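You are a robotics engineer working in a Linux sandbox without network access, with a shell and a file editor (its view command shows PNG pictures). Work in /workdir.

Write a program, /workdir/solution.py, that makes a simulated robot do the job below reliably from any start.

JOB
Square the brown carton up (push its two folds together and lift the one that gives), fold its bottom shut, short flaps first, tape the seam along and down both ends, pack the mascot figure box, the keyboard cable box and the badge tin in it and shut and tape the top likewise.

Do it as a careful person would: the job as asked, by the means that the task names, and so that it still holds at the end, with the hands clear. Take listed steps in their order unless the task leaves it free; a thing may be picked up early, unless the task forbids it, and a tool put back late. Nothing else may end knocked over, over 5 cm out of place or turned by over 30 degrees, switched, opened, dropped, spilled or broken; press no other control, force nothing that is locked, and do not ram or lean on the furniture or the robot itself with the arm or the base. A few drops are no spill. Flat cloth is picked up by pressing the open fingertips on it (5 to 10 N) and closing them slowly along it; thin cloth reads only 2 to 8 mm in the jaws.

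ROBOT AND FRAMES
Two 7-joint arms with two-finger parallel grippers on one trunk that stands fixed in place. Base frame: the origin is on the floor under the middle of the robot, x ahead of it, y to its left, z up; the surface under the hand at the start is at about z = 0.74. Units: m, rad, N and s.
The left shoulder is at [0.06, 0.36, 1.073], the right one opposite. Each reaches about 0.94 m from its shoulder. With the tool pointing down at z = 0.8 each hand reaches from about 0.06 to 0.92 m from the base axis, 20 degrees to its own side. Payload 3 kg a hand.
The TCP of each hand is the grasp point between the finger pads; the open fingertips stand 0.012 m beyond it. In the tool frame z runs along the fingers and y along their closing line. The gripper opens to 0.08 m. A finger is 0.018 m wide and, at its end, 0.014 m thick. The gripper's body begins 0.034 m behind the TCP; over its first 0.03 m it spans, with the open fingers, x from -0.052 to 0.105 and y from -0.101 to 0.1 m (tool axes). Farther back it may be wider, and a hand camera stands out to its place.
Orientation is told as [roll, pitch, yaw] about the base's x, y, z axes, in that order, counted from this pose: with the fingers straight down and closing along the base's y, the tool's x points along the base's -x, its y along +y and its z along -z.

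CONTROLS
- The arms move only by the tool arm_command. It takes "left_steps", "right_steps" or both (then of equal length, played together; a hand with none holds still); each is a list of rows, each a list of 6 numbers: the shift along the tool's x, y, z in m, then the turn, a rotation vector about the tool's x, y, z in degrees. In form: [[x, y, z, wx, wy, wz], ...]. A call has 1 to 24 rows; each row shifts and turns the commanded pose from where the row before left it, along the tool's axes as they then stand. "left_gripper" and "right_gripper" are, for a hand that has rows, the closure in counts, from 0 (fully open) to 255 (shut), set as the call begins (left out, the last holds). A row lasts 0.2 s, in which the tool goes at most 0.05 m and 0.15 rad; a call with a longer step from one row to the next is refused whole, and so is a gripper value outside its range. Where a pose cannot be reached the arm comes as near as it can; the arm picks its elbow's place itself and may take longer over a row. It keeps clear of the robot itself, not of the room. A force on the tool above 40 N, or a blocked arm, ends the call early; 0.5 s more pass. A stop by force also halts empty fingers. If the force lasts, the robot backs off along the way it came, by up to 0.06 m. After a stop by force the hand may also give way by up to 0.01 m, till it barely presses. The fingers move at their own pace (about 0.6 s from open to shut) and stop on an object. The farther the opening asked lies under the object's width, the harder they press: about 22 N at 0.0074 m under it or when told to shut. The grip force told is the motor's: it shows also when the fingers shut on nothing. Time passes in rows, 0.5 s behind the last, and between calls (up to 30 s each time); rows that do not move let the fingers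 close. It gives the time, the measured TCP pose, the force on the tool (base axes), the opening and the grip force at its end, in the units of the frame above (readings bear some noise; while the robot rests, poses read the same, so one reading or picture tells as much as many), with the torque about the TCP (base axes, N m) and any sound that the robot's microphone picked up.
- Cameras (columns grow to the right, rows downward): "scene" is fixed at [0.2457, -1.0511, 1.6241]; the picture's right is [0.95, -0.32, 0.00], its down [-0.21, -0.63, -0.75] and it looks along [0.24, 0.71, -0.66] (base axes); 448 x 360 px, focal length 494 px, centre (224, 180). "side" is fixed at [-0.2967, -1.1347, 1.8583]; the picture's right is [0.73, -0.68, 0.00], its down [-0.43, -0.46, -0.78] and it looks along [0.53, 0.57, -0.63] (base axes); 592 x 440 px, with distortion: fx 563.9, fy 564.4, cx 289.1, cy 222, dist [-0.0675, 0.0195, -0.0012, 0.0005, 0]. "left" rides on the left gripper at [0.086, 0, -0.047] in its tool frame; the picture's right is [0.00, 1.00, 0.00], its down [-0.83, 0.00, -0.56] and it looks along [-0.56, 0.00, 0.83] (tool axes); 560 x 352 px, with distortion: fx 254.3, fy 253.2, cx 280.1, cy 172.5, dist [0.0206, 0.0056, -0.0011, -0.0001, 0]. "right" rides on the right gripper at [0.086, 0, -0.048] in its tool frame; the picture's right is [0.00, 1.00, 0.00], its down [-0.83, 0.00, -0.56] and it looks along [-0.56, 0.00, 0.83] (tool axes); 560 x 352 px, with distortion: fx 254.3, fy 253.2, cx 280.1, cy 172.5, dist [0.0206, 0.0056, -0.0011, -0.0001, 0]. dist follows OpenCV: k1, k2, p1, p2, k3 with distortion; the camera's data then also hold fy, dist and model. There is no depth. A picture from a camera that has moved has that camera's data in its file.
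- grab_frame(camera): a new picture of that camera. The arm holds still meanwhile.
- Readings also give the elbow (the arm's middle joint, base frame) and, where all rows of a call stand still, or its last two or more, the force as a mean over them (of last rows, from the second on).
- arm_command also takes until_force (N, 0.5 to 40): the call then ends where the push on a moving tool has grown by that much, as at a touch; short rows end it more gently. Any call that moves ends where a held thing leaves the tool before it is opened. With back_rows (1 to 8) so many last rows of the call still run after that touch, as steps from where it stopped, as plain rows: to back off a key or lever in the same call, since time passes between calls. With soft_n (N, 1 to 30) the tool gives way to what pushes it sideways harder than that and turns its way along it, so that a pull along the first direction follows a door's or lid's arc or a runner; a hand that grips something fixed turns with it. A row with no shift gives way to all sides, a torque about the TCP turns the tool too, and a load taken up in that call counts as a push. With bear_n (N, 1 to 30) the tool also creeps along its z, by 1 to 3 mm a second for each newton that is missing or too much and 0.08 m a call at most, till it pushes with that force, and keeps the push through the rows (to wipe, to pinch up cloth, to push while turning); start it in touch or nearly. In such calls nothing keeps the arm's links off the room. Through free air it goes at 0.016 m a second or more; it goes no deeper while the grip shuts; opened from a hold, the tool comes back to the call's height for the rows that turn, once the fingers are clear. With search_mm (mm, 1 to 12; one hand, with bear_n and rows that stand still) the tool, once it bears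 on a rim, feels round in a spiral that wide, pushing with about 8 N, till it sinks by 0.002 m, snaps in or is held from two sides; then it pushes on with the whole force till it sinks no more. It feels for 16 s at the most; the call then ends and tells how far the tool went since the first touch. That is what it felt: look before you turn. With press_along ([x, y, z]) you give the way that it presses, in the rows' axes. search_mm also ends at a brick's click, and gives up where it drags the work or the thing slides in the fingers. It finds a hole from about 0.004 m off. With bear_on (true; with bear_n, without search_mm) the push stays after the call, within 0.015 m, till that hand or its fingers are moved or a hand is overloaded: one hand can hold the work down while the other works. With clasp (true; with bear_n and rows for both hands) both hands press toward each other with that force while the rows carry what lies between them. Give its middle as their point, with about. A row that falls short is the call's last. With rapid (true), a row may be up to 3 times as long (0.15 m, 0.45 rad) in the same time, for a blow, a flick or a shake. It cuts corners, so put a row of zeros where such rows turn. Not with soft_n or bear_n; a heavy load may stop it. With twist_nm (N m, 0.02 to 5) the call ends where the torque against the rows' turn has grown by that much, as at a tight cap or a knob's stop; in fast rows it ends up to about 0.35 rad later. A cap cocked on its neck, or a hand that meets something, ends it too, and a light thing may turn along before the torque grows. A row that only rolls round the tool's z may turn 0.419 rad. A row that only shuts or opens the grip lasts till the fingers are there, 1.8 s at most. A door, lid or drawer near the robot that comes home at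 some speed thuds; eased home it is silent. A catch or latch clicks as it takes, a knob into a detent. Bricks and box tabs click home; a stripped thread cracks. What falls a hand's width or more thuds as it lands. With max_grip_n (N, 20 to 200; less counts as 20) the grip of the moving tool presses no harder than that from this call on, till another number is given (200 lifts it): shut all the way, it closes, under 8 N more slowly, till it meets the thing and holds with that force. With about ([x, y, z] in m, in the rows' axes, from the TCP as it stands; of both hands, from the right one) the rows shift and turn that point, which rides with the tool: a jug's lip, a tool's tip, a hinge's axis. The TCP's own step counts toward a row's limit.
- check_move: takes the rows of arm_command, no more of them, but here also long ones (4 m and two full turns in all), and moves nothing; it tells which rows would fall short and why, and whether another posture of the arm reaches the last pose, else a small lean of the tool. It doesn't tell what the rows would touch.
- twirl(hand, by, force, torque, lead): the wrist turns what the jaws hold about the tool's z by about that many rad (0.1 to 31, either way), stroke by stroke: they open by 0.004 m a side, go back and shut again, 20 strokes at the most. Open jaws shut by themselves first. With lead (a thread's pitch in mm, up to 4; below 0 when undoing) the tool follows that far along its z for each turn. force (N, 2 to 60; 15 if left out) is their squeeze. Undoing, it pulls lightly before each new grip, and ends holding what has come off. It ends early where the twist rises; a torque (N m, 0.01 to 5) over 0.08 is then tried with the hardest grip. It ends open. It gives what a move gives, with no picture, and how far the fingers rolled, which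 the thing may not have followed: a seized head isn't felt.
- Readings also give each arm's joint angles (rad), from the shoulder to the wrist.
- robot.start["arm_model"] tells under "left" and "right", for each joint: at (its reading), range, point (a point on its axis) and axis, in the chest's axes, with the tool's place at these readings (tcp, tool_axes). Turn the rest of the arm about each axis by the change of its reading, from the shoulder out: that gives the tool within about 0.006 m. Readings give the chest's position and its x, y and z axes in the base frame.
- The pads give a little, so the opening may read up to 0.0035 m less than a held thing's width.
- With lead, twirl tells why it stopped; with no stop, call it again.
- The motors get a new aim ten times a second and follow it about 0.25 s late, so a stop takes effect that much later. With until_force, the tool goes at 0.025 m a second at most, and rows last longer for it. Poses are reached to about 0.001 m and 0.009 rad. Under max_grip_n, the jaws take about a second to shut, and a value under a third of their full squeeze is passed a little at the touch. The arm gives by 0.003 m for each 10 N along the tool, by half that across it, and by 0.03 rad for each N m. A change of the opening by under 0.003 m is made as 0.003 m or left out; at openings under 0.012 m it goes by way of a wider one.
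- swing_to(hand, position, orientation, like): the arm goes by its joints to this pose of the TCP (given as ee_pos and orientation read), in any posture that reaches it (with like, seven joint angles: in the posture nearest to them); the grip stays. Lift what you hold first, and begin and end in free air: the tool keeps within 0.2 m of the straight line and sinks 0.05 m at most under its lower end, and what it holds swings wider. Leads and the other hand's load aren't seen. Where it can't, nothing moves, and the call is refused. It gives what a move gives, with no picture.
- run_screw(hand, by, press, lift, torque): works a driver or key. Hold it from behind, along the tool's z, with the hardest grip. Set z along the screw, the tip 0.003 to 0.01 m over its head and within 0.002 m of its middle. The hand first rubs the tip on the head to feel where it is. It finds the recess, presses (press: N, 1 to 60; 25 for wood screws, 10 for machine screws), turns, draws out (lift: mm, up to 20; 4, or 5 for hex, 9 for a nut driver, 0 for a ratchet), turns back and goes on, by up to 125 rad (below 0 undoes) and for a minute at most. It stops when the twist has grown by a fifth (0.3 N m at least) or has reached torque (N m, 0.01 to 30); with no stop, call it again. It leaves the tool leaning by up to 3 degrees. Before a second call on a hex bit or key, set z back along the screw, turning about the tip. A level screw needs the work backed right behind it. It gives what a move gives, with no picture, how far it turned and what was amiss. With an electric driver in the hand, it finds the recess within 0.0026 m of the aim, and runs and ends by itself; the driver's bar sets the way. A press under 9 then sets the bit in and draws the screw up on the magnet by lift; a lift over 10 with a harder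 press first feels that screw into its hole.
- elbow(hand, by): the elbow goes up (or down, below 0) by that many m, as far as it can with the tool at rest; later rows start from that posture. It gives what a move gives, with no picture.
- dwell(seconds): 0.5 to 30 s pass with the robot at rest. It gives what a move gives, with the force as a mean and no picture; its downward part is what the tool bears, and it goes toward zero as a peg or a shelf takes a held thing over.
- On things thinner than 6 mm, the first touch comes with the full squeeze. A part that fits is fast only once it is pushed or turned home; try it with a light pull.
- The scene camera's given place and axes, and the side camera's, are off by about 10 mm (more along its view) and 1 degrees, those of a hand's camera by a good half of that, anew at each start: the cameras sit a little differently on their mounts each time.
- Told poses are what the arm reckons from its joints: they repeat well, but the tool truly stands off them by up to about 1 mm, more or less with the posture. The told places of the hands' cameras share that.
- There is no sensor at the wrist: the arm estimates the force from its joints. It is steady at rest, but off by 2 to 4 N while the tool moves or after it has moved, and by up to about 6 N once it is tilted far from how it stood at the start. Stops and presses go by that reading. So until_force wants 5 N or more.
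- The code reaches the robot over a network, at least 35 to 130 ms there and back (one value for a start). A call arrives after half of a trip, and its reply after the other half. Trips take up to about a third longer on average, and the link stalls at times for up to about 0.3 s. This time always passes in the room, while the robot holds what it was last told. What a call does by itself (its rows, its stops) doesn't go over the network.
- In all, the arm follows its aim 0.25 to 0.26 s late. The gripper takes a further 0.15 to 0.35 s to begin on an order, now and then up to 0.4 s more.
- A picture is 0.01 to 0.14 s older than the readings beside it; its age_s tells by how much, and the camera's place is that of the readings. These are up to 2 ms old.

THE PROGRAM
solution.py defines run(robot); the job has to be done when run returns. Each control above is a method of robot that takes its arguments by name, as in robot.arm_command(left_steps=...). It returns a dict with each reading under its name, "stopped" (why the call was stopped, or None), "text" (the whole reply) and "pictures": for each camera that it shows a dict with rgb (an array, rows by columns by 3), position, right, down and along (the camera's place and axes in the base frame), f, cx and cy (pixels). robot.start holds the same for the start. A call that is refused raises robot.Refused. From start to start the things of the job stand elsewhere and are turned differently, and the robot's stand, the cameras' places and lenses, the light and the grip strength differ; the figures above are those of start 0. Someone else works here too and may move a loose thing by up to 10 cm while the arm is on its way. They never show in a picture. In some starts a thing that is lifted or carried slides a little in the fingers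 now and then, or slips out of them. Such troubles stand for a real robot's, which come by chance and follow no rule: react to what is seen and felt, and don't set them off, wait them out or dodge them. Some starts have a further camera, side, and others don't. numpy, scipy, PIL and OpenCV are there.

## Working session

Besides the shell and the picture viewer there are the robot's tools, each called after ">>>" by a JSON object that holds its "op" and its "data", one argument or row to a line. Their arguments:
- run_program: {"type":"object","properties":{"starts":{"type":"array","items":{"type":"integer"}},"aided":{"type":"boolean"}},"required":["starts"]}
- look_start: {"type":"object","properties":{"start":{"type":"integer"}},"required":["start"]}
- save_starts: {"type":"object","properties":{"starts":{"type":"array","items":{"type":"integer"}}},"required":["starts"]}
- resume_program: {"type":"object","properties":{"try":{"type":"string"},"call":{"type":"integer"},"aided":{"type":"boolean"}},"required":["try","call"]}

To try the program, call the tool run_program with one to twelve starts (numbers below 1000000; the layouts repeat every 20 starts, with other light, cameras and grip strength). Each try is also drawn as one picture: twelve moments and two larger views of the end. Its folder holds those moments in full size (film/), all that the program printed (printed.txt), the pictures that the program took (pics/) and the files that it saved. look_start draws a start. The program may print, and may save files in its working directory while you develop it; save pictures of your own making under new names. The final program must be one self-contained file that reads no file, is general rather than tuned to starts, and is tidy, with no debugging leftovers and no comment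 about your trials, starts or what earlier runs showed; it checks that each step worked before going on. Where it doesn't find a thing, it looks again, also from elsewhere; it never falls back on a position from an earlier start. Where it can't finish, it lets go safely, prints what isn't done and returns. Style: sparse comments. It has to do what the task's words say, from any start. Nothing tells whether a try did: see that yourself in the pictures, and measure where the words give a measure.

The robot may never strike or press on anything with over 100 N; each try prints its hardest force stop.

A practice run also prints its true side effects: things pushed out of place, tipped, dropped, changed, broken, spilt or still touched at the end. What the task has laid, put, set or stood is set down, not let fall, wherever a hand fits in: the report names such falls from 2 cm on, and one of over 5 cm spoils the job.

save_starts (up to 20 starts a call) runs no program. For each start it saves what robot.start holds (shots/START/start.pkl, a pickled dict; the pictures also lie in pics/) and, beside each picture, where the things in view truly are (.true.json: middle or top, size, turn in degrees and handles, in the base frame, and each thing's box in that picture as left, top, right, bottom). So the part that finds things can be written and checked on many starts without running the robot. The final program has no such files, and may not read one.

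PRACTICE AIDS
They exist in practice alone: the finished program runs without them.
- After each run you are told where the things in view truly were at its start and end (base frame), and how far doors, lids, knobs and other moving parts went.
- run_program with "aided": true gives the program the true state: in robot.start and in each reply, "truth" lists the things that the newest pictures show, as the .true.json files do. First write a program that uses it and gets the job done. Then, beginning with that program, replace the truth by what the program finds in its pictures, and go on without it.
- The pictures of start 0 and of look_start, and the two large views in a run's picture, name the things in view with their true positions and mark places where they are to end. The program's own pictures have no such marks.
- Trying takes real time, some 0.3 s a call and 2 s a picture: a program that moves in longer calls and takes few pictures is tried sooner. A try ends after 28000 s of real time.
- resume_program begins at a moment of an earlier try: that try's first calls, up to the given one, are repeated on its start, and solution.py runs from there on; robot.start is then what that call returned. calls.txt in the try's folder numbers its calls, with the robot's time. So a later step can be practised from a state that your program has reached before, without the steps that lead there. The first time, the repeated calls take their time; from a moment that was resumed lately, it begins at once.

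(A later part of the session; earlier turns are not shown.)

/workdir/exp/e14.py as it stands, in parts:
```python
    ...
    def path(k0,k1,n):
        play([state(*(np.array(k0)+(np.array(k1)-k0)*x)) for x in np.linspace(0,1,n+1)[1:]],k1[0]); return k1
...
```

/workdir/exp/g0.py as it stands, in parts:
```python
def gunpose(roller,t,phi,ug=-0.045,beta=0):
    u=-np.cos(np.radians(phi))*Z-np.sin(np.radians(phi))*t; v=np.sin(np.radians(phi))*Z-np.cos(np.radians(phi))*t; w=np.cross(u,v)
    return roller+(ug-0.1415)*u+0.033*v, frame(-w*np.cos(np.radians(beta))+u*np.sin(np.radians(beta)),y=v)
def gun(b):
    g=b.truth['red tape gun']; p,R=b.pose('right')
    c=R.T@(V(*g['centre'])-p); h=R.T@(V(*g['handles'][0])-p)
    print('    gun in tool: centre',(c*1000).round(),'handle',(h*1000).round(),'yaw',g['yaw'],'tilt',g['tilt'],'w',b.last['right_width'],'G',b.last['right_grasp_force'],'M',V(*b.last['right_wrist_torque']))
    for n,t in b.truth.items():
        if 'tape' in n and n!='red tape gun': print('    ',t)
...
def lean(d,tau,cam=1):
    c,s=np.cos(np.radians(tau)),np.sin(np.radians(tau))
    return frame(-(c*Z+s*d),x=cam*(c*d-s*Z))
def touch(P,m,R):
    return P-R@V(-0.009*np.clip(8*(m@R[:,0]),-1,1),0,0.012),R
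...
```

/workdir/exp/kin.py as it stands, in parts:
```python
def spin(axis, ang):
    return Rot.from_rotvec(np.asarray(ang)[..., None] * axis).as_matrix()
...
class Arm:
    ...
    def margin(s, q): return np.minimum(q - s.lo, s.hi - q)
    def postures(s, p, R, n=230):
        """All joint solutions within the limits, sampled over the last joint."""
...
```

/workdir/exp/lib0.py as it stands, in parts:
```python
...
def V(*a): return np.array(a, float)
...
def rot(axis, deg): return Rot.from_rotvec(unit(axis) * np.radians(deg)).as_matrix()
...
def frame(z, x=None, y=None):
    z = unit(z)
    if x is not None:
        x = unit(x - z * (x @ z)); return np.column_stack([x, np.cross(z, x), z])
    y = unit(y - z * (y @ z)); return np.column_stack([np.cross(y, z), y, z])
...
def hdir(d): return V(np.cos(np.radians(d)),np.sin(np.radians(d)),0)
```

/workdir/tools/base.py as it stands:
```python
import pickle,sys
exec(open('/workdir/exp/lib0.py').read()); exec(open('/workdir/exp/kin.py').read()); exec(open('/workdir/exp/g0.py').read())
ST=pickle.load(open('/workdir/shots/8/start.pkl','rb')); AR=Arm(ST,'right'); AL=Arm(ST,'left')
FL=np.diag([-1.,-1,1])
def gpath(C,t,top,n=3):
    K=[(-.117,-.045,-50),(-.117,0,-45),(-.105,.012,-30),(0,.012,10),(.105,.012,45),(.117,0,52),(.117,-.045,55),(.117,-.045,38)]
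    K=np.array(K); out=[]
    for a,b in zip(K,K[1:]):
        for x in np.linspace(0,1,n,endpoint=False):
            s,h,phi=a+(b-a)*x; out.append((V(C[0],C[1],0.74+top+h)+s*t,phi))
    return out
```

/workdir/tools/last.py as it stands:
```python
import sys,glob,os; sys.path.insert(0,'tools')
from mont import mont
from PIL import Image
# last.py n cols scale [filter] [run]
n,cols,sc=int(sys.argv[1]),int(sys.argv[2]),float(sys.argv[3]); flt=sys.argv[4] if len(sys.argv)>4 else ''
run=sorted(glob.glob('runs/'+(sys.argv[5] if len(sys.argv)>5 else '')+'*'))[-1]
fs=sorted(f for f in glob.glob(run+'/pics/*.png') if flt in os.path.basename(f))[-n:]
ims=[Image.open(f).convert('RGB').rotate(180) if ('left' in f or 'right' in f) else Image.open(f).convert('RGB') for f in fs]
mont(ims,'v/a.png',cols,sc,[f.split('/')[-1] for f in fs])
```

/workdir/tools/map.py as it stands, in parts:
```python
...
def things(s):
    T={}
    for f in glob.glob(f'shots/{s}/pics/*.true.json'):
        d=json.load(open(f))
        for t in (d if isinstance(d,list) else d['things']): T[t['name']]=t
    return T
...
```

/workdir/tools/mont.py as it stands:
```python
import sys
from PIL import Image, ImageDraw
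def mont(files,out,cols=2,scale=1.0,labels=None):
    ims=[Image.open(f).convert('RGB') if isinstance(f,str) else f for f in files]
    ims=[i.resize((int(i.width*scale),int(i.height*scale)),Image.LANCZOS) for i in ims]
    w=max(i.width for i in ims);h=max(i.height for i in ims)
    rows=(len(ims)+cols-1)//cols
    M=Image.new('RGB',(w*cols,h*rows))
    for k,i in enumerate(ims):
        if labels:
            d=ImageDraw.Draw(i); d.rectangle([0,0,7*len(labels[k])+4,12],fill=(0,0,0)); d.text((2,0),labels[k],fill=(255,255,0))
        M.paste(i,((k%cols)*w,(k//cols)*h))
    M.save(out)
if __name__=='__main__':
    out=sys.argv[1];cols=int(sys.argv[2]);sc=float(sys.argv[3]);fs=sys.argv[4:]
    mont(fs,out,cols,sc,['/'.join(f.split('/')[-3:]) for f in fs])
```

>>> {"op": "resume_program", "data": {
  "try": "031_start8",
  "call": 110,
  "aided": true
}}

```text
start 8: the program ran to its end; ended at 202 s after 21 calls; force stops 0; side effects: none; picture: runs/035_start8/film.png
truly, at the start (base frame, m): mascot figure box middle [0.667, 0.139, 0.767], turned -80.0 degrees; brown carton inside top [0.367, -0.13, 0.818], turned -76.0 degrees; keyboard cable box middle [0.573, 0.13, 0.762], turned -84.0 degrees; badge tin middle [0.478, 0.12, 0.761], turned -84.0 degrees; prize board middle [0.573, 0.13, 0.743], turned -84.0 degrees; brown carton back top flap middle [0.533, -0.243, 0.751], turned to 0.0 degrees (shut 90.0, open 0.0); brown carton back wall middle [0.447, -0.264, 0.751], turned to 178.0 degrees (shut 90.0, open 0.0); brown carton left top flap middle [0.485, -0.069, 0.748], turned to 0.0 degrees (shut 90.0, open 0.0); purple lead middle [0.605, 0.345, 0.743]; brown carton front top flap middle [0.496, -0.097, 0.742], turned to 0.0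 degrees (shut 90.0, open 0.0); brown carton back bottom flap middle [0.361, -0.286, 0.751], turned to 0.0 degrees (shut 90.0, open 0.0); brown carton right bottom flap middle [0.372, -0.314, 0.744], turned to -0.0 degrees (shut 90.0, open 0.0); brown carton left wall middle [0.403, -0.09, 0.748], turned to 2.0 degrees (shut 90.0, open 0.0); blue lead middle [0.684, 0.345, 0.743]; red tape gun middle [0.513, -0.494, 0.769], turned 0.0 degrees; carton leaflet middle [0.805, -0.258, 0.873], turned -87.0 degrees
truly, at the end (base frame, m): brown carton middle [0.347, -0.108, 0.866], turned -108.0 degrees; mascot figure box middle [0.667, 0.139, 0.767], turned -80.0 degrees; brown carton inside top [0.42, -0.131, 0.911], turned -108.0 degrees; keyboard cable box middle [0.573, 0.13, 0.762], turned -84.0 degrees; brown carton left wall middle [0.453, -0.031, 0.866], turned to 88.9 degrees (shut 90.0, open 0.0); brown carton left bottom flap middle [0.44, -0.067, 0.913], turned to 90.0 degrees (shut 90.0, open 0.0); brown carton front bottom flap middle [0.383, -0.119, 0.917], turned to 90.3 degrees (shut 90.0, open 0.0); brown carton left top flap middle [0.453, -0.031, 0.782], turned to 0.0 degrees (shut 90.0, open 0.0); brown carton back bottom flap middle [0.456, -0.146, 0.917], turned to 90.3 degrees (shut 90.0, open 0.0); red tape gun middle [0.514, -0.492, 0.769], turned 0.0 degrees; prize board middle [0.573, 0.13, 0.743], turned -84.0 degrees; brown carton front top flap middle [0.348, -0.108, 0.778], turned to 1.4 degrees (shut 90.0, open 0.0); brown carton back wall middle [0.492, -0.158, 0.866], turned to 91.1 degrees (shut 90.0, open 0.0); brown carton right bottom flap middle [0.399, -0.198, 0.913], turned to 90.0 degrees (shut 90.0, open 0.0); brown carton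 right wall middle [0.386, -0.234, 0.866], turned to 88.9 degrees (shut 90.0, open 0.0); brown carton back top flap middle [0.491, -0.158, 0.778], turned to 1.4 degrees (shut 90.0, open 0.0)
truly, parts that move: brown carton back top flap turns from 90 (shut) to 0 (open) degrees: 0 at the start, 0 to 1.4 on the way, 1.4 at the end; brown carton back wall turns from 90 (shut) to 0 (open) degrees: 178 at the start, 91.1 to 178 on the way, 91.1 at the end; brown carton left top flap turns from 90 (shut) to 0 (open) degrees: 0 at the start, 0 to 0 on the way, 0 at the end; brown carton front top flap turns from 90 (shut) to 0 (open) degrees: 0 at the start, 0 to 1.8 on the way, 1.4 at the end; brown carton back bottom flap turns from 90 (shut) to 0 (open) degrees: 0 at the start, 0 to 90.3 on the way, 90.3 at the end; brown carton right bottom flap turns from 90 (shut) to 0 (open) degrees: -0 at the start, -0 to 90 on the way, 90 at the end; brown carton left wall turns from 90 (shut) to 0 (open) degrees: 2 at the start, 2 to 88.9 on the way, 88.9 at the end; brown carton front bottom flap turns from 90 (shut) to 0 (open) degrees: 90.2 at the start, 90.2 to 90.3 on the way, 90.3 at the end
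SHORT ["row 4 (row 4: the arm would meet the robot's body; short by 0.019 m and 0.0 rad)"]
0 [-68.  -0.   9.] dR [ 0.  -0.9  0.5] F [-3. -0.  6.] C [ -1. -78. -53.] -110.0 
mid [38. -0. 10.] dR [-0.1  0.3  0.4] F [-6.  0. 10.] C [ -1. -78. -53.] -110.0 rip, rip
edge [92.  0. 10.] dR [0.1 0.7 0.3] F [-4.  0.  3.] C [ -1. -78. -53.] -110.0 rip
corner [118.   1.  -2.] dR [-0.1 -0.1  0.2] F [-2.  2. -2.] C [ -1. -81. -53.] -110.0 
down [117.   0. -40.] dR [-0.2  0.   0.1] F [-2. -2. -3.] C [ -3. -80. -53.] -109.0 
down [117.   1. -75.] dR [-0.2 -0.1  0.1] F [-2.  1. -2.] C [ -3. -80. -53.] -109.0 
52 [116.   1. -75.] dR [-0.1  0.2  0.1] F [-1.  1. -5.] C [ -4. -80. -53.] -109.0 
46 [116.  -0. -75.] dR [-0.2  0.1  0.5] F [-1.  1. -4.] C [ -4. -80. -53.] -109.0 
40 [116.   1. -75.] dR [0.1 0.1 0.5] F [-3.  1. -4.] C [ -8. -80. -53.] -109.0 
34 [115.   1. -74.] dR [-0.1  0.2  0.3] F [-0. -0. -4.] C [-15. -80. -53.] -108.0 
off [150.   1. -76.] dR [-0.1 -0.2  0.2] F [-7. -0. -2.] C [-15. -80. -53.] -108.0 snap
    C [0.347, -0.108, 0.866] -108.0 90 backB=90 backW=91 frontB=90 frontT=1 leftB=90 leftT=0 leftW=89 rightB=90 rightT=-0 rightW=89
away [198.  52.  29.] dR [0.1 0.2 0.4] F [-0. -0. -3.] C [-15. -80. -53.] -108.0 
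    gun in tool: centre [-45.  16. 277.] handle [ 48.  -2. 277.] yaw 0.0 tilt 0 w 0.0518 G 0.1 M [-0.32  0.39  0.01]
    C [0.347, -0.108, 0.866] -108.0 90 backB=90 backT=1 backW=91 frontB=90 frontT=1 leftB=90 leftT=0 leftW=89 rightB=90 rightT=-0 rightW=89
[] t=201.7 
    l [0.3908 0.1107 0.978 ] err [ 0.5 -0.9 -0.3] F [-2.6 -1.2 -1.3] q [-1.01 -1.06  2.02  3.02 -2.73  2.03  1.05]
    r [ 0.4693 -0.5084  1.0463] err [ 1.3  1.6 -0.7] F [ 0.6  0.6 -1.5] q [-0.66 -0.32  0.3   2.47  0.11  0.99 -0.44]
```

```bash
cd /workdir; python3 tools/last.py 4 2 1.3
```

```text
(no output)
```

View /workdir/v/a.png

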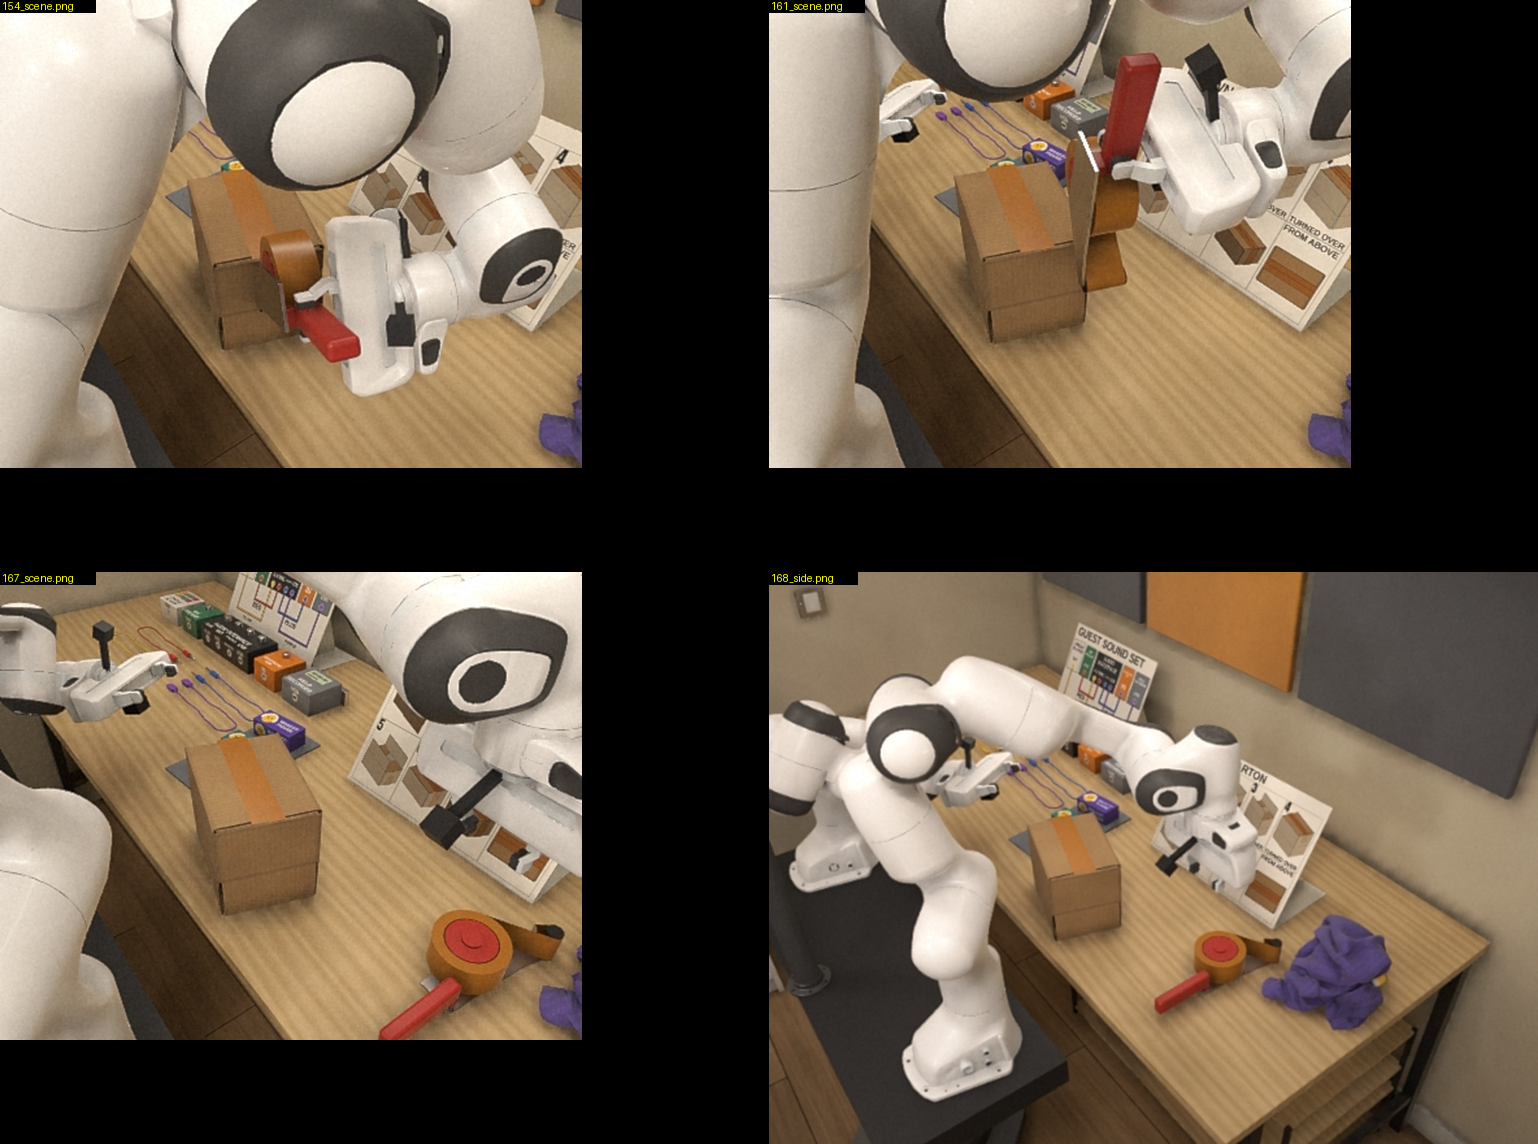

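```bash
cd /workdir
cat > /tmp/t.py <<'E'
exec(open('/workdir/tools/base.py').read())
print(AR.pt,AR.ax,AR.tcp,AR.at,AR.lo,AR.hi,sep='\n')
sys.path.insert(0,'tools'); from map import things
for s in range(20):
    T=things(s); L=T.get('carton leaflet'); c=T['brown carton inside']; a=hdir(c['yaw']); m=V(*c['top'])+.045*np.cross(Z,a)+.075*a
    g=T.get('red tape gun')
    print(s,'cart',m[:2].round(2),c['yaw'],'leaf',L and (L['centre'],L['yaw'],L['size']),'gun',g and (g['centre'][:2],g['yaw']),[ (n[:4],T[n]['centre'][:2]) for n in T if 'purple lead' in n or 'board' in n and 'prize' in n])
E
python3 /tmp/t.py
```

```text
[[ 0.0602 -0.3598  1.0729]
 [ 0.0602 -0.3598  1.0729]
 [-0.0298 -0.367   1.3757]
 [ 0.0482 -0.3542  1.3992]
 [ 0.4151 -0.2989  1.2703]
 [ 0.4151 -0.2989  1.2703]
 [ 0.5021 -0.2863  1.1632]]
[[ 0.      0.      1.    ]
 [-0.0807  0.9967  0.    ]
 [-0.2848 -0.023   0.9583]
 [-0.1567  0.9874 -0.0228]
 [ 0.8459  0.1222 -0.5192]
 [-0.1425  0.9898  0.0008]
 [-0.0014  0.0006 -1.    ]]
[ 0.5019 -0.2862  1.0632]
[ 0.0803 -0.2897  0.0799  2.4058  0.0276  1.0261  0.1433]
[-2.8623 -1.7279 -2.8623  0.1047 -2.8623 -0.576  -3.6477]
[2.8623 1.7279 2.8623 3.0369 2.8623 3.1241 2.0769]
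0 cart [ 0.52 -0.25] -90.0 leaf None gun ([0.535, -0.525], 10.0) [('priz', [0.461, 0.1]), ('purp', [0.655, 0.295])]
1 cart [ 0.52 -0.11] -106.0 leaf None gun None []
2 cart [ 0.42 -0.15] -90.0 leaf ([0.787, -0.148, 0.873], -80.0, [0.42, 0.193, 0.265]) gun ([0.434, -0.409], 17.0) [('purp', [0.555, 0.395]), ('priz', [0.416, 0.132])]
3 cart [ 0.52 -0.19] -69.0 leaf None gun ([0.556, -0.464], 6.0) [('priz', [0.514, 0.12]), ('purp', [0.655, 0.345])]
4 cart [ 0.41 -0.19] -87.0 leaf ([0.754, -0.21, 0.873], -92.0, [0.42, 0.193, 0.265]) gun ([0.43, -0.448], 7.0) [('purp', [0.555, 0.345]), ('priz', [0.417, 0.137])]
5 cart [ 0.43 -0.21] -101.0 leaf ([0.765, -0.214, 0.873], -87.0, [0.42, 0.193, 0.265]) gun None [('purp', [0.555, 0.345])]
6 cart [ 0.53 -0.26] -114.0 leaf None gun None [('priz', [0.64, 0.068])]
7 cart [ 0.53 -0.27] -78.0 leaf None gun ([0.525, -0.541], 18.0) [('purp', [0.605, 0.245]), ('priz', [0.488, 0.036])]
8 cart [ 0.43 -0.19] -76.0 leaf ([0.805, -0.258, 0.873], -87.0, [0.42, 0.193, 0.265]) gun ([0.513, -0.494], 0.0) [('priz', [0.573, 0.13]), ('purp', [0.605, 0.345])]
9 cart [ 0.43 -0.26] -105.0 leaf None gun ([0.526, -0.525], 4.0) [('priz', [0.494, 0.065])]
10 cart [ 0.48 -0.1 ] -104.0 leaf None gun None [('priz', [0.493, 0.281])]
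11 cart [ 0.61 -0.11] -32.0 leaf None gun ([0.566, -0.414], 11.0) [('priz', [0.602, 0.173]), ('purp', [0.705, 0.395])]
12 cart [ 0.41 -0.23] -94.0 leaf None gun None [('purp', [0.555, 0.295])]
13 cart [ 0.54 -0.15] -97.0 leaf None gun ([0.547, -0.426], 9.0) [('priz', [0.481, 0.21]), ('purp', [0.655, 0.395])]
14 cart [ 0.53 -0.22] -102.0 leaf None gun None [('priz', [0.571, 0.12])]
15 cart [ 0.47 -0.17] -6.0 leaf ([0.776, -0.274, 0.873], -106.0, [0.42, 0.193, 0.265]) gun ([0.43, -0.49], -1.0) [('purp', [0.555, 0.295]), ('priz', [0.419, 0.135])]
16 cart [ 0.5 -0.1] -76.0 leaf ([0.842, -0.131, 0.873], -77.0, [0.42, 0.193, 0.265]) gun ([0.484, -0.36], 15.0) [('priz', [0.572, 0.202]), ('purp', [0.605, 0.445])]
17 cart [ 0.49 -0.22] -92.0 leaf None gun None [('priz', [0.541, 0.144]), ('purp', [0.655, 0.345])]
18 cart [ 0.47 -0.14] -83.0 leaf None gun None [('purp', [0.655, 0.395]), ('priz', [0.478, 0.221])]
19 cart [ 0.48 -0.16] -90.0 leaf None gun None [('priz', [0.479, 0.203]), ('purp', [0.655, 0.345])]
```

```bash
cd /workdir; cat > tools/clear.py <<'E'
exec(open('/workdir/tools/base.py').read())
def chain(A,Q):
    n=len(Q); R=np.tile(np.eye(3),(n,1,1)); t=np.zeros((n,3)); P=[];W=[]
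    for i in range(7):
        p=R@A.pt[i]+t; P.append(p); W.append(R@A.ax[i]); R=R@spin(A.ax[i],Q[:,i]-A.at[i]); t=p-R@A.pt[i]
    return P,W,R@A.tcp+t,R@A.R
HS=np.array([[0,y,-.065,.036] for y in(-.07,-.035,0,.035,.07)]+[[.09,0,-.058,.024],[0,0,-.005,.02]])
def spheres(A,Q):
    P,W,p,R=chain(A,Q); S,U,E,Wr,F=P[1],P[2],P[3],P[5],P[6]; z=R[:,:,2]; out=[]
    add=lambda c,r:out.append(np.c_[c,np.full(len(c),r)])
    for k in(-1,1): add(S+k*.06*W[1],.065)
    for x in(.35,.6,.8): add(S+x*(U-S),.062)
    for k in(-1,0,1): add(E+k*.055*W[3],.06)
    for x in(.29,.22): add(Wr-x*W[4],.06)
    for x in(.15,.08): add(Wr-x*W[4]+.04*W[5],.045)
    add(Wr+.06*W[5],.058); add(Wr,.056)
    for x in(.245,.2,.16,.125): add(p-x*z,.047)
    for h in HS: add(p+R@h[:3],h[3])
    return np.stack(out,1)
def gap(A,B): return (np.linalg.norm(A[:,:,None,:3]-B[None,None,:,:3],axis=3)-A[:,:,None,3]-B[None,None,:,3]).min((1,2))
def body(A,Sp):
    s=A.pt[1]; B=np.array([[s[0],s[1],z,r] for z,r in((1.07,.075),(.98,.065),(.9,.075),(.82,.1))]+[[0,0,z,.05] for z in np.arange(.8,1.3,.08)])
    return gap(Sp[:,11:],B)
def room(Sp,foot,y0=-.5,y1=.06):
    x,y,z,r=Sp.transpose(2,0,1); tab=np.where(x>.1,z-r-.74,1)[:,:-7].min(1)
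    u=np.clip(((x-foot)*.34+(z-.74)*.94),0,.28); dy=np.maximum(0,np.maximum(y0-y,y-y1))
    return np.minimum(tab,(np.sqrt((x-foot-.34*u)**2+(z-.74-.94*u)**2+dy**2)-r).min(1))
def best(A,poses,foot,others=None,jump=.5):
    """max-min score; 0.1 rad of joint margin counts as 20 mm"""
    Qs=[];back=[];parts=[]
    for k,(p,R) in enumerate(poses):
        q=A.postures(p,R,n=120)
        if not len(q): return -1+k/len(poses),None,None
        Sp=spheres(A,q); c=[A.margin(q).min(1)*.2,body(A,Sp),room(Sp,foot)]
        c.append(gap(Sp,others[k]) if others is not None and others[k] is not None else np.ones(len(q)))
        c=np.array(c); m=c.min(0); parts.append(c)
        if k==0: score=m
        else:
            D=np.abs(q[:,None]-Qs[-1][None]).max(2); cc=np.where(D<jump,score[None]-.0005*D,-9); back.append(cc.argmax(1)); score=np.minimum(cc.max(1),m)
        if score.max()<-1: return -1+k/len(poses),None,None
        Qs.append(q)
    i=score.argmax(); b=score[i]; idx=[i]
    for bk in back[::-1]: i=bk[i]; idx.append(i)
    idx=idx[::-1]; return b,np.array([q[i] for q,i in zip(Qs,idx)]),np.array([c[:,i] for c,i in zip(parts,idx)])
def natural(A,p,R,foot=2):
    q=A.postures(p,R,n=120); Sp=spheres(A,q); sc=np.minimum(np.minimum(A.margin(q).min(1)*.2,body(A,Sp)),room(Sp,foot))
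    return q,Sp,sc
def gkeys(C,t,top):
    K=np.array([(-.135,-.05,-46),(-.117,-.05,-46),(-.117,0,-46),(-.105,.01,-30),(-.07,.01,-15),(0,.01,12),(.095,.01,45),(.117,0,58),(.117,-.07,58),(.117,-.07,38)]); out=[];ph=[]
    for j,(a,b) in enumerate(zip(K,K[1:])):
        for x in np.linspace(0,1,2,endpoint=False):
            s,h,phi=a+(b-a)*x; out.append((V(C[0],C[1],0.74+top+h)+s*t,phi)); ph.append(j)
    return out,ph
E
cat > tools/reach5.py <<'E'
exec(open('/workdir/tools/clear.py').read())
for beta in (0,-10):
 for psi,xs in ((90,(.48,.52,.56,.6)),(105,(.48,.52,.56,.6)),(120,(.44,.48,.52,.56)),(75,(.52,.56,.6)),(250,(.36,.42,.48)),(270,(.36,.42,.48))):
  for cy in (-.1,-.22):
    row=[]
    for cx in xs:
        t=hdir(psi); r=[]
        for top in (.179,.108):
            K,ph=gkeys((cx,cy),t,top); b,Q,P=best(AR,[gunpose(p,t,f,beta=beta) for p,f in K],2)
            r.append(f'{b*1000:4.0f}'+('JBRO'[P.min(0).argmin()] if Q is not None else '?'))
        row.append(f'{cx}:'+''.join(r))
    print(beta,psi,cy,'  '.join(row))
E
time python3 tools/reach5.py
```

```text
0 90 -0.1 0.48:-778?  12J  0.52:-778?   4J  0.56:-833?-667?  0.6:-833?-667?
0 90 -0.22 0.48:-611?-556?  0.52:-611?-556?  0.56:-611?-611?  0.6:-667?-611?
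0 105 -0.1 0.48:-611?-611?  0.52:-611?-611?  0.56:-611?-611?  0.6:-611?-611?
0 105 -0.22 0.48:-500?-500?  0.52:-500?-500?  0.56:-500?-500?  0.6:-500?-500?
0 120 -0.1 0.44:-500?-500?  0.48:-500?-500?  0.52:-444?-500?  0.56:-444?-444?
0 120 -0.22 0.44:-389?-389?  0.48:-389?-389?  0.52:-389?-389?  0.56:-389?-389?
0 75 -0.1 0.52:  16J  25J  0.56:  33J  43J  0.6:  11J  63J
0 75 -0.22 0.52:-778?   8J  0.56:-778?   8J  0.6:-833?   5J
0 250 -0.1 0.36:  65J  66J  0.42:-1000?-1000?  0.48:-1000?-1000?
0 250 -0.22 0.36: 123J 115R  0.42:  85J  95J  0.48:-1000?-1000?
0 270 -0.1 0.36:  75J  78J  0.42:-1000?-1000?  0.48:-1000?-1000?
0 270 -0.22 0.36: 130J 116R  0.42: 113J 116R  0.48:-1000?-1000?
-10 90 -0.1 0.48:  17J  27J  0.52:  23J  46J  0.56:  19J  59J  0.6:  16J  53J
-10 90 -0.22 0.48:-611?  15J  0.52:-611?  34J  0.56:-611?  32J  0.6:-611?  28J
-10 105 -0.1 0.48:-611?  36J  0.52:-611?  28J  0.56:-611?  26J  0.6:-611?  21J
-10 105 -0.22 0.48:-500?  21J  0.52:-500?  17J  0.56:-500?  15J  0.6:-444?  14J
-10 120 -0.1 0.44:-500?  19J  0.48:-500?  16J  0.52:-444?  16J  0.56:-444?  15J
-10 120 -0.22 0.44:-389?   5J  0.48:-389?  23J  0.52:-389?  30J  0.56:-389?  27J
-10 75 -0.1 0.52:  28J  32J  0.56:  45J  52J  0.6:  64J  70J
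-10 75 -0.22 0.52:   9J  21J  0.56:  28J  40J  0.6:  28J  61J
-10 250 -0.1 0.36:  66J  76J  0.42:  18J-1000?  0.48:-1000?-1000?
-10 250 -0.22 0.36: 114J  86R  0.42:  85J  86R  0.48:  18J-1000?
-10 270 -0.1 0.36:  75J  85J  0.42:  18J-1000?  0.48:-1000?-1000?
-10 270 -0.22 0.36: 109J  86R  0.42:  90J  86J  0.48:  64J  49J
real	0m12.773s
user	0m12.523s
sys	0m0.123s
```

```bash
cd /workdir; cat > tools/reach5.py <<'E'
exec(open('/workdir/tools/clear.py').read())
for beta,ug,fl in ((-22,-.085,0),(0,-.045,1),(-12,-.045,1),(-24,-.045,1)):
 for psi,xs in ((75,(.48,.52,.56,.6)),(90,(.48,.52,.56,.6)),(105,(.48,.52,.56,.6))):
  for cy in (-.1,-.24):
    row=[]
    for cx in xs:
        t=hdir(psi); r=[]
        for top in (.179,.108):
            K,ph=gkeys((cx,cy),t,top); P=[gunpose(p,t,f,beta=beta,ug=ug) for p,f in K]
            b,Q,P=best(AR,[(p,R@FL if fl else R) for p,R in P],2)
            r.append(f'{b*1000:4.0f}'+('JBRO'[P.min(0).argmin()] if Q is not None else '?'))
        row.append(f'{cx}:'+''.join(r))
    print(beta,fl,psi,cy,'  '.join(row))
E
time python3 tools/reach5.py
```

```text
-22 0 75 -0.1 0.48:-1000?-778?  0.52:  17J  21J  0.56:  39J  44J  0.6:  60J  66J
-22 0 75 -0.24 0.48:-778?   3J  0.52:  18J  23J  0.56:  40J  43J  0.6:  62J  64J
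-22 0 90 -0.1 0.48:  26J  29J  0.52:  47J  48J  0.56:  64J  69J  0.6:  63J  79R
-22 0 90 -0.24 0.48:  14J  16J  0.52:  26J  37J  0.56:  28J  56J  0.6:  28J  56J
-22 0 105 -0.1 0.48:  30J  46J  0.52:  30J  57J  0.56:  28J  56J  0.6:  28J  54J
-22 0 105 -0.24 0.48:  10J  25J  0.52:  11J  40J  0.56:   9J  37J  0.6:  11J  38J
0 1 75 -0.1 0.48:-333?-389?  0.52:-333?-333?  0.56:-333?-333?  0.6:-333?-389?
0 1 75 -0.24 0.48:-722?-722?  0.52:-722?-333?  0.56:-778?-333?  0.6:-833?-667?
0 1 90 -0.1 0.48:-778?-333?  0.52:-778?-333?  0.56:-833?-667?  0.6:-833?-667?
0 1 90 -0.24 0.48:-556?-556?  0.52:-556?-556?  0.56:-611?-556?  0.6:-611?-556?
0 1 105 -0.1 0.48:-611?-611?  0.52:-611?-611?  0.56:-611?-611?  0.6:-611?-611?
0 1 105 -0.24 0.48:-444?-444?  0.52:-444?-444?  0.56:-444?-444?  0.6:-444?-444?
-12 1 75 -0.1 0.48:-444?-389?  0.52:-389?-389?  0.56:-389?-389?  0.6:-389?-389?
-12 1 75 -0.24 0.48:-778?-333?  0.52:-278?-333?  0.56:-278?-333?  0.6:-278?-333?
-12 1 90 -0.1 0.48:-333?-333?  0.52:-333?-333?  0.56:-278?-333?  0.6:-278?-333?
-12 1 90 -0.24 0.48:-556?-111?  0.52:-556?   9J  0.56:-556?  12J  0.6:-556?  19J
-12 1 105 -0.1 0.48:-556?-111?  0.52:-556?  10J  0.56:-556?  19J  0.6:-556?  19J
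-12 1 105 -0.24 0.48:-444?  17J  0.52:-444?  32J  0.56:-444?  27J  0.6:-444?  22J
-24 1 75 -0.1 0.48:-667?-389?  0.52:-389?-389?  0.56:-389?-389?  0.6:-333?-333?
-24 1 75 -0.24 0.48:-167?-222?  0.52:-111?-222?  0.56:-111?-222?  0.6:-111?-222?
-24 1 90 -0.1 0.48:-167?-278?  0.52:-111?-222?  0.56:-111?-222?  0.6:  -0J-167?
-24 1 90 -0.24 0.48:  16J  22J  0.52:  38J  29J  0.56:  48J  35J  0.6:  48J  38J
-24 1 105 -0.1 0.48:  38J  26J  0.52:  46J  29J  0.56:  48J  38J  0.6:  51J  38J
-24 1 105 -0.24 0.48:  18J  24J  0.52:  39J  43J  0.56:  39J  46R  0.6:  34J  46J
real	0m14.290s
user	0m13.983s
sys	0m0.099s
```

```bash
cd /workdir
cat > tools/reach6.py <<'E'
exec(open('/workdir/tools/clear.py').read())
def lerp(a,b,n):
    w=Rot.from_matrix(a[1].T@b[1]).as_rotvec(); return [(a[0]+(b[0]-a[0])*k/n,a[1]@Rot.from_rotvec(w*k/n).as_matrix()) for k in range(1,n+1)]
def grasp(g,yaw,beta,ug,fl,h=0):
    u=hdir(yaw); v=np.cross(Z,u); R=frame(-Z*np.cos(np.radians(beta))-u*np.sin(np.radians(beta)),y=v)
    return V(*g,.769+h)+ug*u-.016*v,(R@FL if fl else R)
for beta,ug,fl in ((-24,-.042,1),(-22,-.075,0)):
  for g,yaw in (((.43,-.41),17),((.43,-.49),-1),((.43,-.55),20),((.525,-.54),18),((.566,-.41),11),((.484,-.36),15),((.65,-.45),10),((.43,-.45),-15),((.45,-.5),35)):
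    P=[grasp(g,yaw,beta,ug,fl,h) for h in (0,.05,.1,.15)]
    b,Q,c=best(AR,P,2); print(beta,g,yaw,round(b*1000),Q is not None and Q[0].round(2))
E
python3 tools/reach6.py
```

```text
-24 (0.43, -0.41) 17 46 [ 0.35  0.31 -0.46  2.7   2.27  0.37  0.54]
-24 (0.43, -0.49) -1 52 [ 0.34  0.37 -0.6   2.67  2.32  0.37  0.68]
-24 (0.43, -0.55) 20 62 [-2.39 -0.95  1.95  2.63  1.95  1.11  0.83]
-24 (0.525, -0.54) 18 96 [ 0.85  1.16 -1.21  2.44  2.01  1.18  1.11]
-24 (0.566, -0.41) 11 91 [ 1.56 -1.11 -2.08  2.42 -2.02  0.57 -2.3 ]
-24 (0.484, -0.36) 15 52 [ 1.8  -0.7  -2.27  2.56 -2.36  0.26 -1.72]
-24 (0.65, -0.45) 10 96 [-1.33  1.03  0.93  2.15 -1.74  0.41 -2.45]
-24 (0.43, -0.45) -15 5 [ 1.6  -0.54 -2.23  2.71 -2.53  0.38 -1.15]
-24 (0.45, -0.5) 35 71 [ 0.74  0.78 -1.11  2.58  1.81  0.99  0.68]
-22 (0.43, -0.41) 17 37 [ 0.48  0.3  -0.61  2.78  2.23  0.39 -2.59]
-22 (0.43, -0.49) -1 46 [ 0.14  0.3  -0.45  2.72  2.35  0.32 -2.59]
-22 (0.43, -0.55) 20 55 [ 0.85 -1.06 -2.11  2.62 -1.71  0.49 -0.14]
-22 (0.525, -0.54) 18 92 [-2.29 -1.18  1.92  2.5   1.99  1.21 -2.06]
-22 (0.566, -0.41) 11 75 [-2.33 -0.61  2.33  2.48  2.    0.48 -1.96]
-22 (0.484, -0.36) 15 46 [ 0.64  0.37 -0.57  2.65  2.3   0.32 -2.4 ]
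-22 (0.65, -0.45) 10 98 [-1.42  1.01  0.95  2.24 -1.75  0.44  0.68]
-22 (0.43, -0.45) -15 -250 False
-22 (0.45, -0.5) 35 65 [-2.41 -0.82  1.99  2.61  1.79  1.03 -2.49]
```

```bash
cd /workdir; sed -i 's/K=np.array(\[(-.135,-.05,-46).*/K=np.array([(-.135,-.05,-45),(-.117,-.05,-45),(-.117,0,-45),(-.105,.01,-30),(-.07,.01,-15),(0,.01,0),(.095,.01,30),(.117,0,54),(.117,-.07,54),(.117,-.07,36)]); out=[];ph=[]/' tools/clear.py
cat > tools/reach7.py <<'E'
exec(open('/workdir/tools/reach6.py').read().split('for beta,ug,fl in')[0])
for beta,ug in ((-10,-.045),(-16,-.06)):
  for cx,cy in ((.52,-.08),(.52,-.14),(.56,-.16),(.6,-.1),(.6,-.18)):
    row=[]
    for psi in (68,76,84,92):
        t=hdir(psi); r=[]
        for top in (.179,.108):
            K,ph=gkeys((cx,cy),t,top); b,Q,P=best(AR,[gunpose(p,t,f,beta=beta,ug=ug) for p,f in K],2)
            r.append(f'{b*1000:4.0f}'+(str(AR.margin(Q).min(0).argmin()+1) if Q is not None else '?').join('()'))
        row.append(f'{psi}:'+''.join(r))
    print(beta,cx,cy,'  '.join(row))
t=hdir(80); K,ph=gkeys((.54,-.12),t,.179); b,Q,P=best(AR,[gunpose(p,t,f,beta=-10) for p,f in K],2); print(b); print(np.c_[Q,chain(AR,Q)[0][3]][::2].round(2))
for g,yaw in (((.43,-.41),17),((.43,-.49),-1),((.484,-.36),15)):
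  for be in (-10,-16):
    q=AR.postures(*grasp(g,yaw,be,-.05,0)); q=q[np.abs(q[:,4])<1]; m=AR.margin(q).min(1); print(g,be,m.max().round(2),q[m.argmax()].round(2))
E
python3 tools/reach7.py
```

```text
-10 0.52 -0.08 68:   1(4)   8(2)  76:  31(4)  36(4)  84:  38(4)  46(2)  92:  24(5)  52(4)
-10 0.52 -0.14 68:  14(4)  16(4)  76:  23(4)  25(4)  84:  26(4)  36(4)  92:  -1(5)  44(4)
-10 0.56 -0.16 68:  33(4)  38(4)  76:  39(4)  47(4)  84:  17(5)  53(4)  92:-667(?)  40(5)
-10 0.6 -0.1 68:  54(4)  59(2)  76:  65(4)  71(4)  84:  46(5)  78(5)  92:   8(5)  47(5)
-10 0.6 -0.18 68:  50(4)  56(4)  76:  46(5)  65(4)  84:   7(5)  49(5)  92:-667(?)  32(5)
-16 0.52 -0.08 68:-389(?)   9(4)  76:  25(4)  29(4)  84:  40(4)  44(4)  92:  48(4)  55(2)
-16 0.52 -0.14 68:   5(4)   6(4)  76:  24(4)  28(4)  84:  31(4)  38(4)  92:  25(5)  46(4)
-16 0.56 -0.16 68:  29(4)  34(4)  76:  43(4)  47(4)  84:  43(5)  56(4)  92:  20(5)  62(5)
-16 0.6 -0.1 68:  49(4)  55(4)  76:  66(4)  71(4)  84:  72(5)  81(4)  92:  35(5)  73(5)
-16 0.6 -0.18 68:  49(4)  55(4)  76:  63(4)  67(4)  84:  34(2)  75(5)  92:  16(2)  53(5)
0.037345859827428815
[[ 1.97  1.43 -1.3   2.84 -2.42  0.66  1.84  0.01 -0.04  1.09]
 [ 2.02  1.48 -1.3   2.81 -2.4   0.58  1.84 -0.01 -0.04  1.08]
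 [ 2.05  1.43 -1.49  2.84 -2.59  0.56  1.84 -0.01 -0.04  1.11]
 [ 2.19  1.2  -1.75  2.83 -2.57  0.58  1.21 -0.04 -0.08  1.2 ]
 [ 2.47  0.8  -2.01  2.79 -2.35  0.75  0.35 -0.05 -0.18  1.32]
 [ 2.43  0.78 -1.84  2.58 -2.08  0.7  -0.14 -0.05 -0.16  1.31]
 [ 2.14  1.38 -1.68  2.14 -1.37  0.18 -0.95 -0.04 -0.06  1.14]
 [ 2.01  1.21 -1.44  1.9  -1.33  0.39 -1.48  0.01 -0.05  1.17]
 [ 1.97  1.3  -1.34  1.88 -1.32  0.44 -1.39  0.01 -0.04  1.14]]
(0.43, -0.41) -10 0.2 [-0.19  0.36 -0.33  2.83 -0.99 -0.28  0.2 ]
(0.43, -0.41) -16 0.13 [ 1.95 -0.56 -2.19  2.91  0.69 -0.44 -1.35]
(0.43, -0.49) -10 0.24 [-0.35  0.36 -0.33  2.8  -0.99 -0.26  0.35]
(0.43, -0.49) -16 0.15 [-0.46  0.39 -0.18  2.89 -0.56 -0.43 -0.05]
(0.484, -0.36) -10 0.32 [-0.42  0.39  0.5   2.72  0.99 -0.17 -1.22]
(0.484, -0.36) -16 0.21 [-0.16  0.4  -0.09  2.82 -0.48 -0.36 -0.02]
```

```bash
cd /workdir; cat > /tmp/t.py <<'E'
exec(open('/workdir/tools/clear.py').read())
ql=V(-1.152, -0.588, 2.194, 2.084, -0.623, 0.456, -1.386); qr=V(0.265, 1.168, 0.466, 0.929, 0.841, 2.07, 1.735)
L=spheres(AL,ql[None])[0]; R=spheres(AR,qr[None])
D=np.linalg.norm(R[0,:,None,:3]-L[None,:,:3],axis=2)-R[0,:,None,3]-L[None,:,3]
i,j=np.unravel_index(D.argmin(),D.shape); print(D.min(),i,j,R[0,i],L[j])
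ql=V(-1.01,-1.06,2.02,3.02,-2.73,2.03,1.05); S=spheres(AL,ql[None]); print(body(AL,S))
E
python3 /tmp/t.py; python3 - <<'E'
import sys; sys.path.insert(0,'/workdir/tools')
from mont import mont
from PIL import Image
import glob
fs=[f'/workdir/shots/{s}/pics/000_side.png' for s in range(20) if glob.glob(f'/workdir/shots/{s}/pics/000_side.png')]
print(len(fs),[f.split('/')[3] for f in fs])
mont([Image.open(f).convert('RGB') for f in fs[:9]],'/workdir/v/a.png',3,.8,[f.split('/')[3] for f in fs])
E
```

```text
-0.020837001848751195 7 12 [ 0.3367 -0.1953  1.1517  0.06  ] [ 0.3062 -0.1051  1.1324  0.058 ]
[0.0545]
20 ['0', '1', '2', '3', '4', '5', '6', '7', '8', '9', '10', '11', '12', '13', '14', '15', '16', '17', '18', '19']
```

View /workdir/v/a.png

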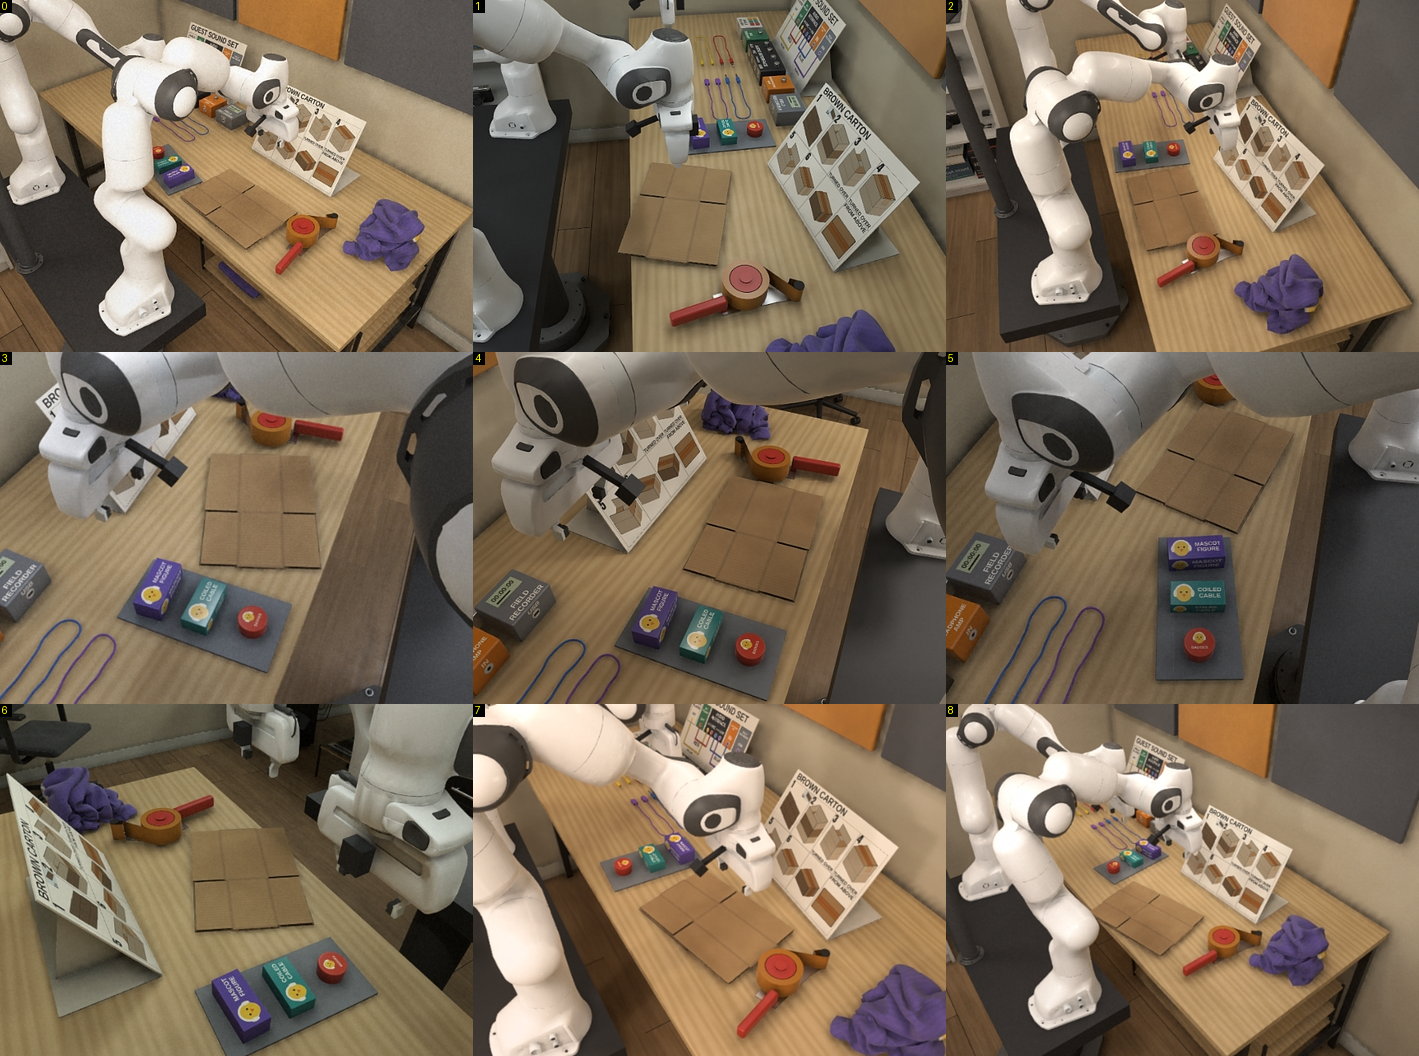

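```bash
cd /workdir; sed -i 's/\[\[0,0,z,.05\] for z/[[-.15,0,z,.05] for z/' tools/clear.py; cat > tools/reach8.py <<'E'
exec(open('/workdir/tools/clear.py').read())
def evalA(edge,cx,cy,psi,top,beta=0):
    t=hdir(psi); n=np.cross(Z,t); K,ph=gkeys((cx,cy),t,top); P=[gunpose(p,t,f,beta=beta) for p,f in K]; foot=edge+.41; out=(-2,None)
    b0,_,_=best(AR,P,foot)
    if b0<0: return b0,None
    for s in (.03,.07):
     for az,tau in ((25,55),(40,55),(-25,55)):
        d=rot(Z,-az)@-n; p,R=touch(V(cx,cy,.74+top)+s*t,Z,lean(d,tau,-1))
        q,Sp,sc=natural(AL,p,R,foot)
        if not len(q): continue
        i=np.argmax(np.minimum(sc,.04)+.2*(Sp[:,7,1]-Sp[:,7,0]*0-Sp[:,12,2]))
        b,Q,c=best(AR,P[:8],foot,[Sp[i]]*8); b=min(b,sc[i],b0)
        if b>out[0]: out=(b,(s,az,'JBRO'[c.min(0).argmin()] if c is not None else '?',round(b0*1000)))
    return out
for edge in (.25,.30,.35,.40):
  for cy in (-.12,-.24):
    r=[]
    for psi in (240,255,270,285,300):
        cx=edge+.105; v=[evalA(edge,cx,cy,psi,top) for top in (.179,.108)]; b,i=min(v,key=lambda x:x[0]); r.append(f'{psi}:{b*1000:.0f}{i}'.replace(' ','').replace("'",''))
    print(edge,cy,*r,flush=True)
E
time python3 tools/reach8.py
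```

```text
0.25 -0.12 240:-41None 255:10(0.03,25,R,10) 270:3(0.03,40,O,93) 285:-15(0.03,40,O,40) 300:-35(0.03,-25,O,7)
0.25 -0.24 240:-41None 255:2(0.03,25,R,2) 270:-12(0.07,40,O,89) 285:-6(0.03,-25,O,40) 300:-48(0.07,25,O,7)
0.3 -0.12 240:-41None 255:-1000None 270:-1000None 285:-26(0.03,40,O,40) 300:-31(0.07,40,O,7)
0.3 -0.24 240:-41None 255:2(0.03,25,R,2) 270:28(0.07,40,O,89) 285:16(0.03,25,O,16) 300:-17None
0.35 -0.12 240:-1000None 255:-1000None 270:-1000None 285:-1000None 300:-17(0.07,25,O,7)
0.35 -0.24 240:-41None 255:-15(0.03,40,O,26) 270:12(0.03,-25,J,89) 285:16(0.03,25,O,16) 300:-17None
0.4 -0.12 240:-1000None 255:-1000None 270:-1000None 285:-1000None 300:-1000None
0.4 -0.24 240:-1000None 255:-1000None 270:-1000None 285:-28(0.07,40,O,16) 300:-111None
real	0m20.129s
user	0m19.392s
sys	0m0.355s
```

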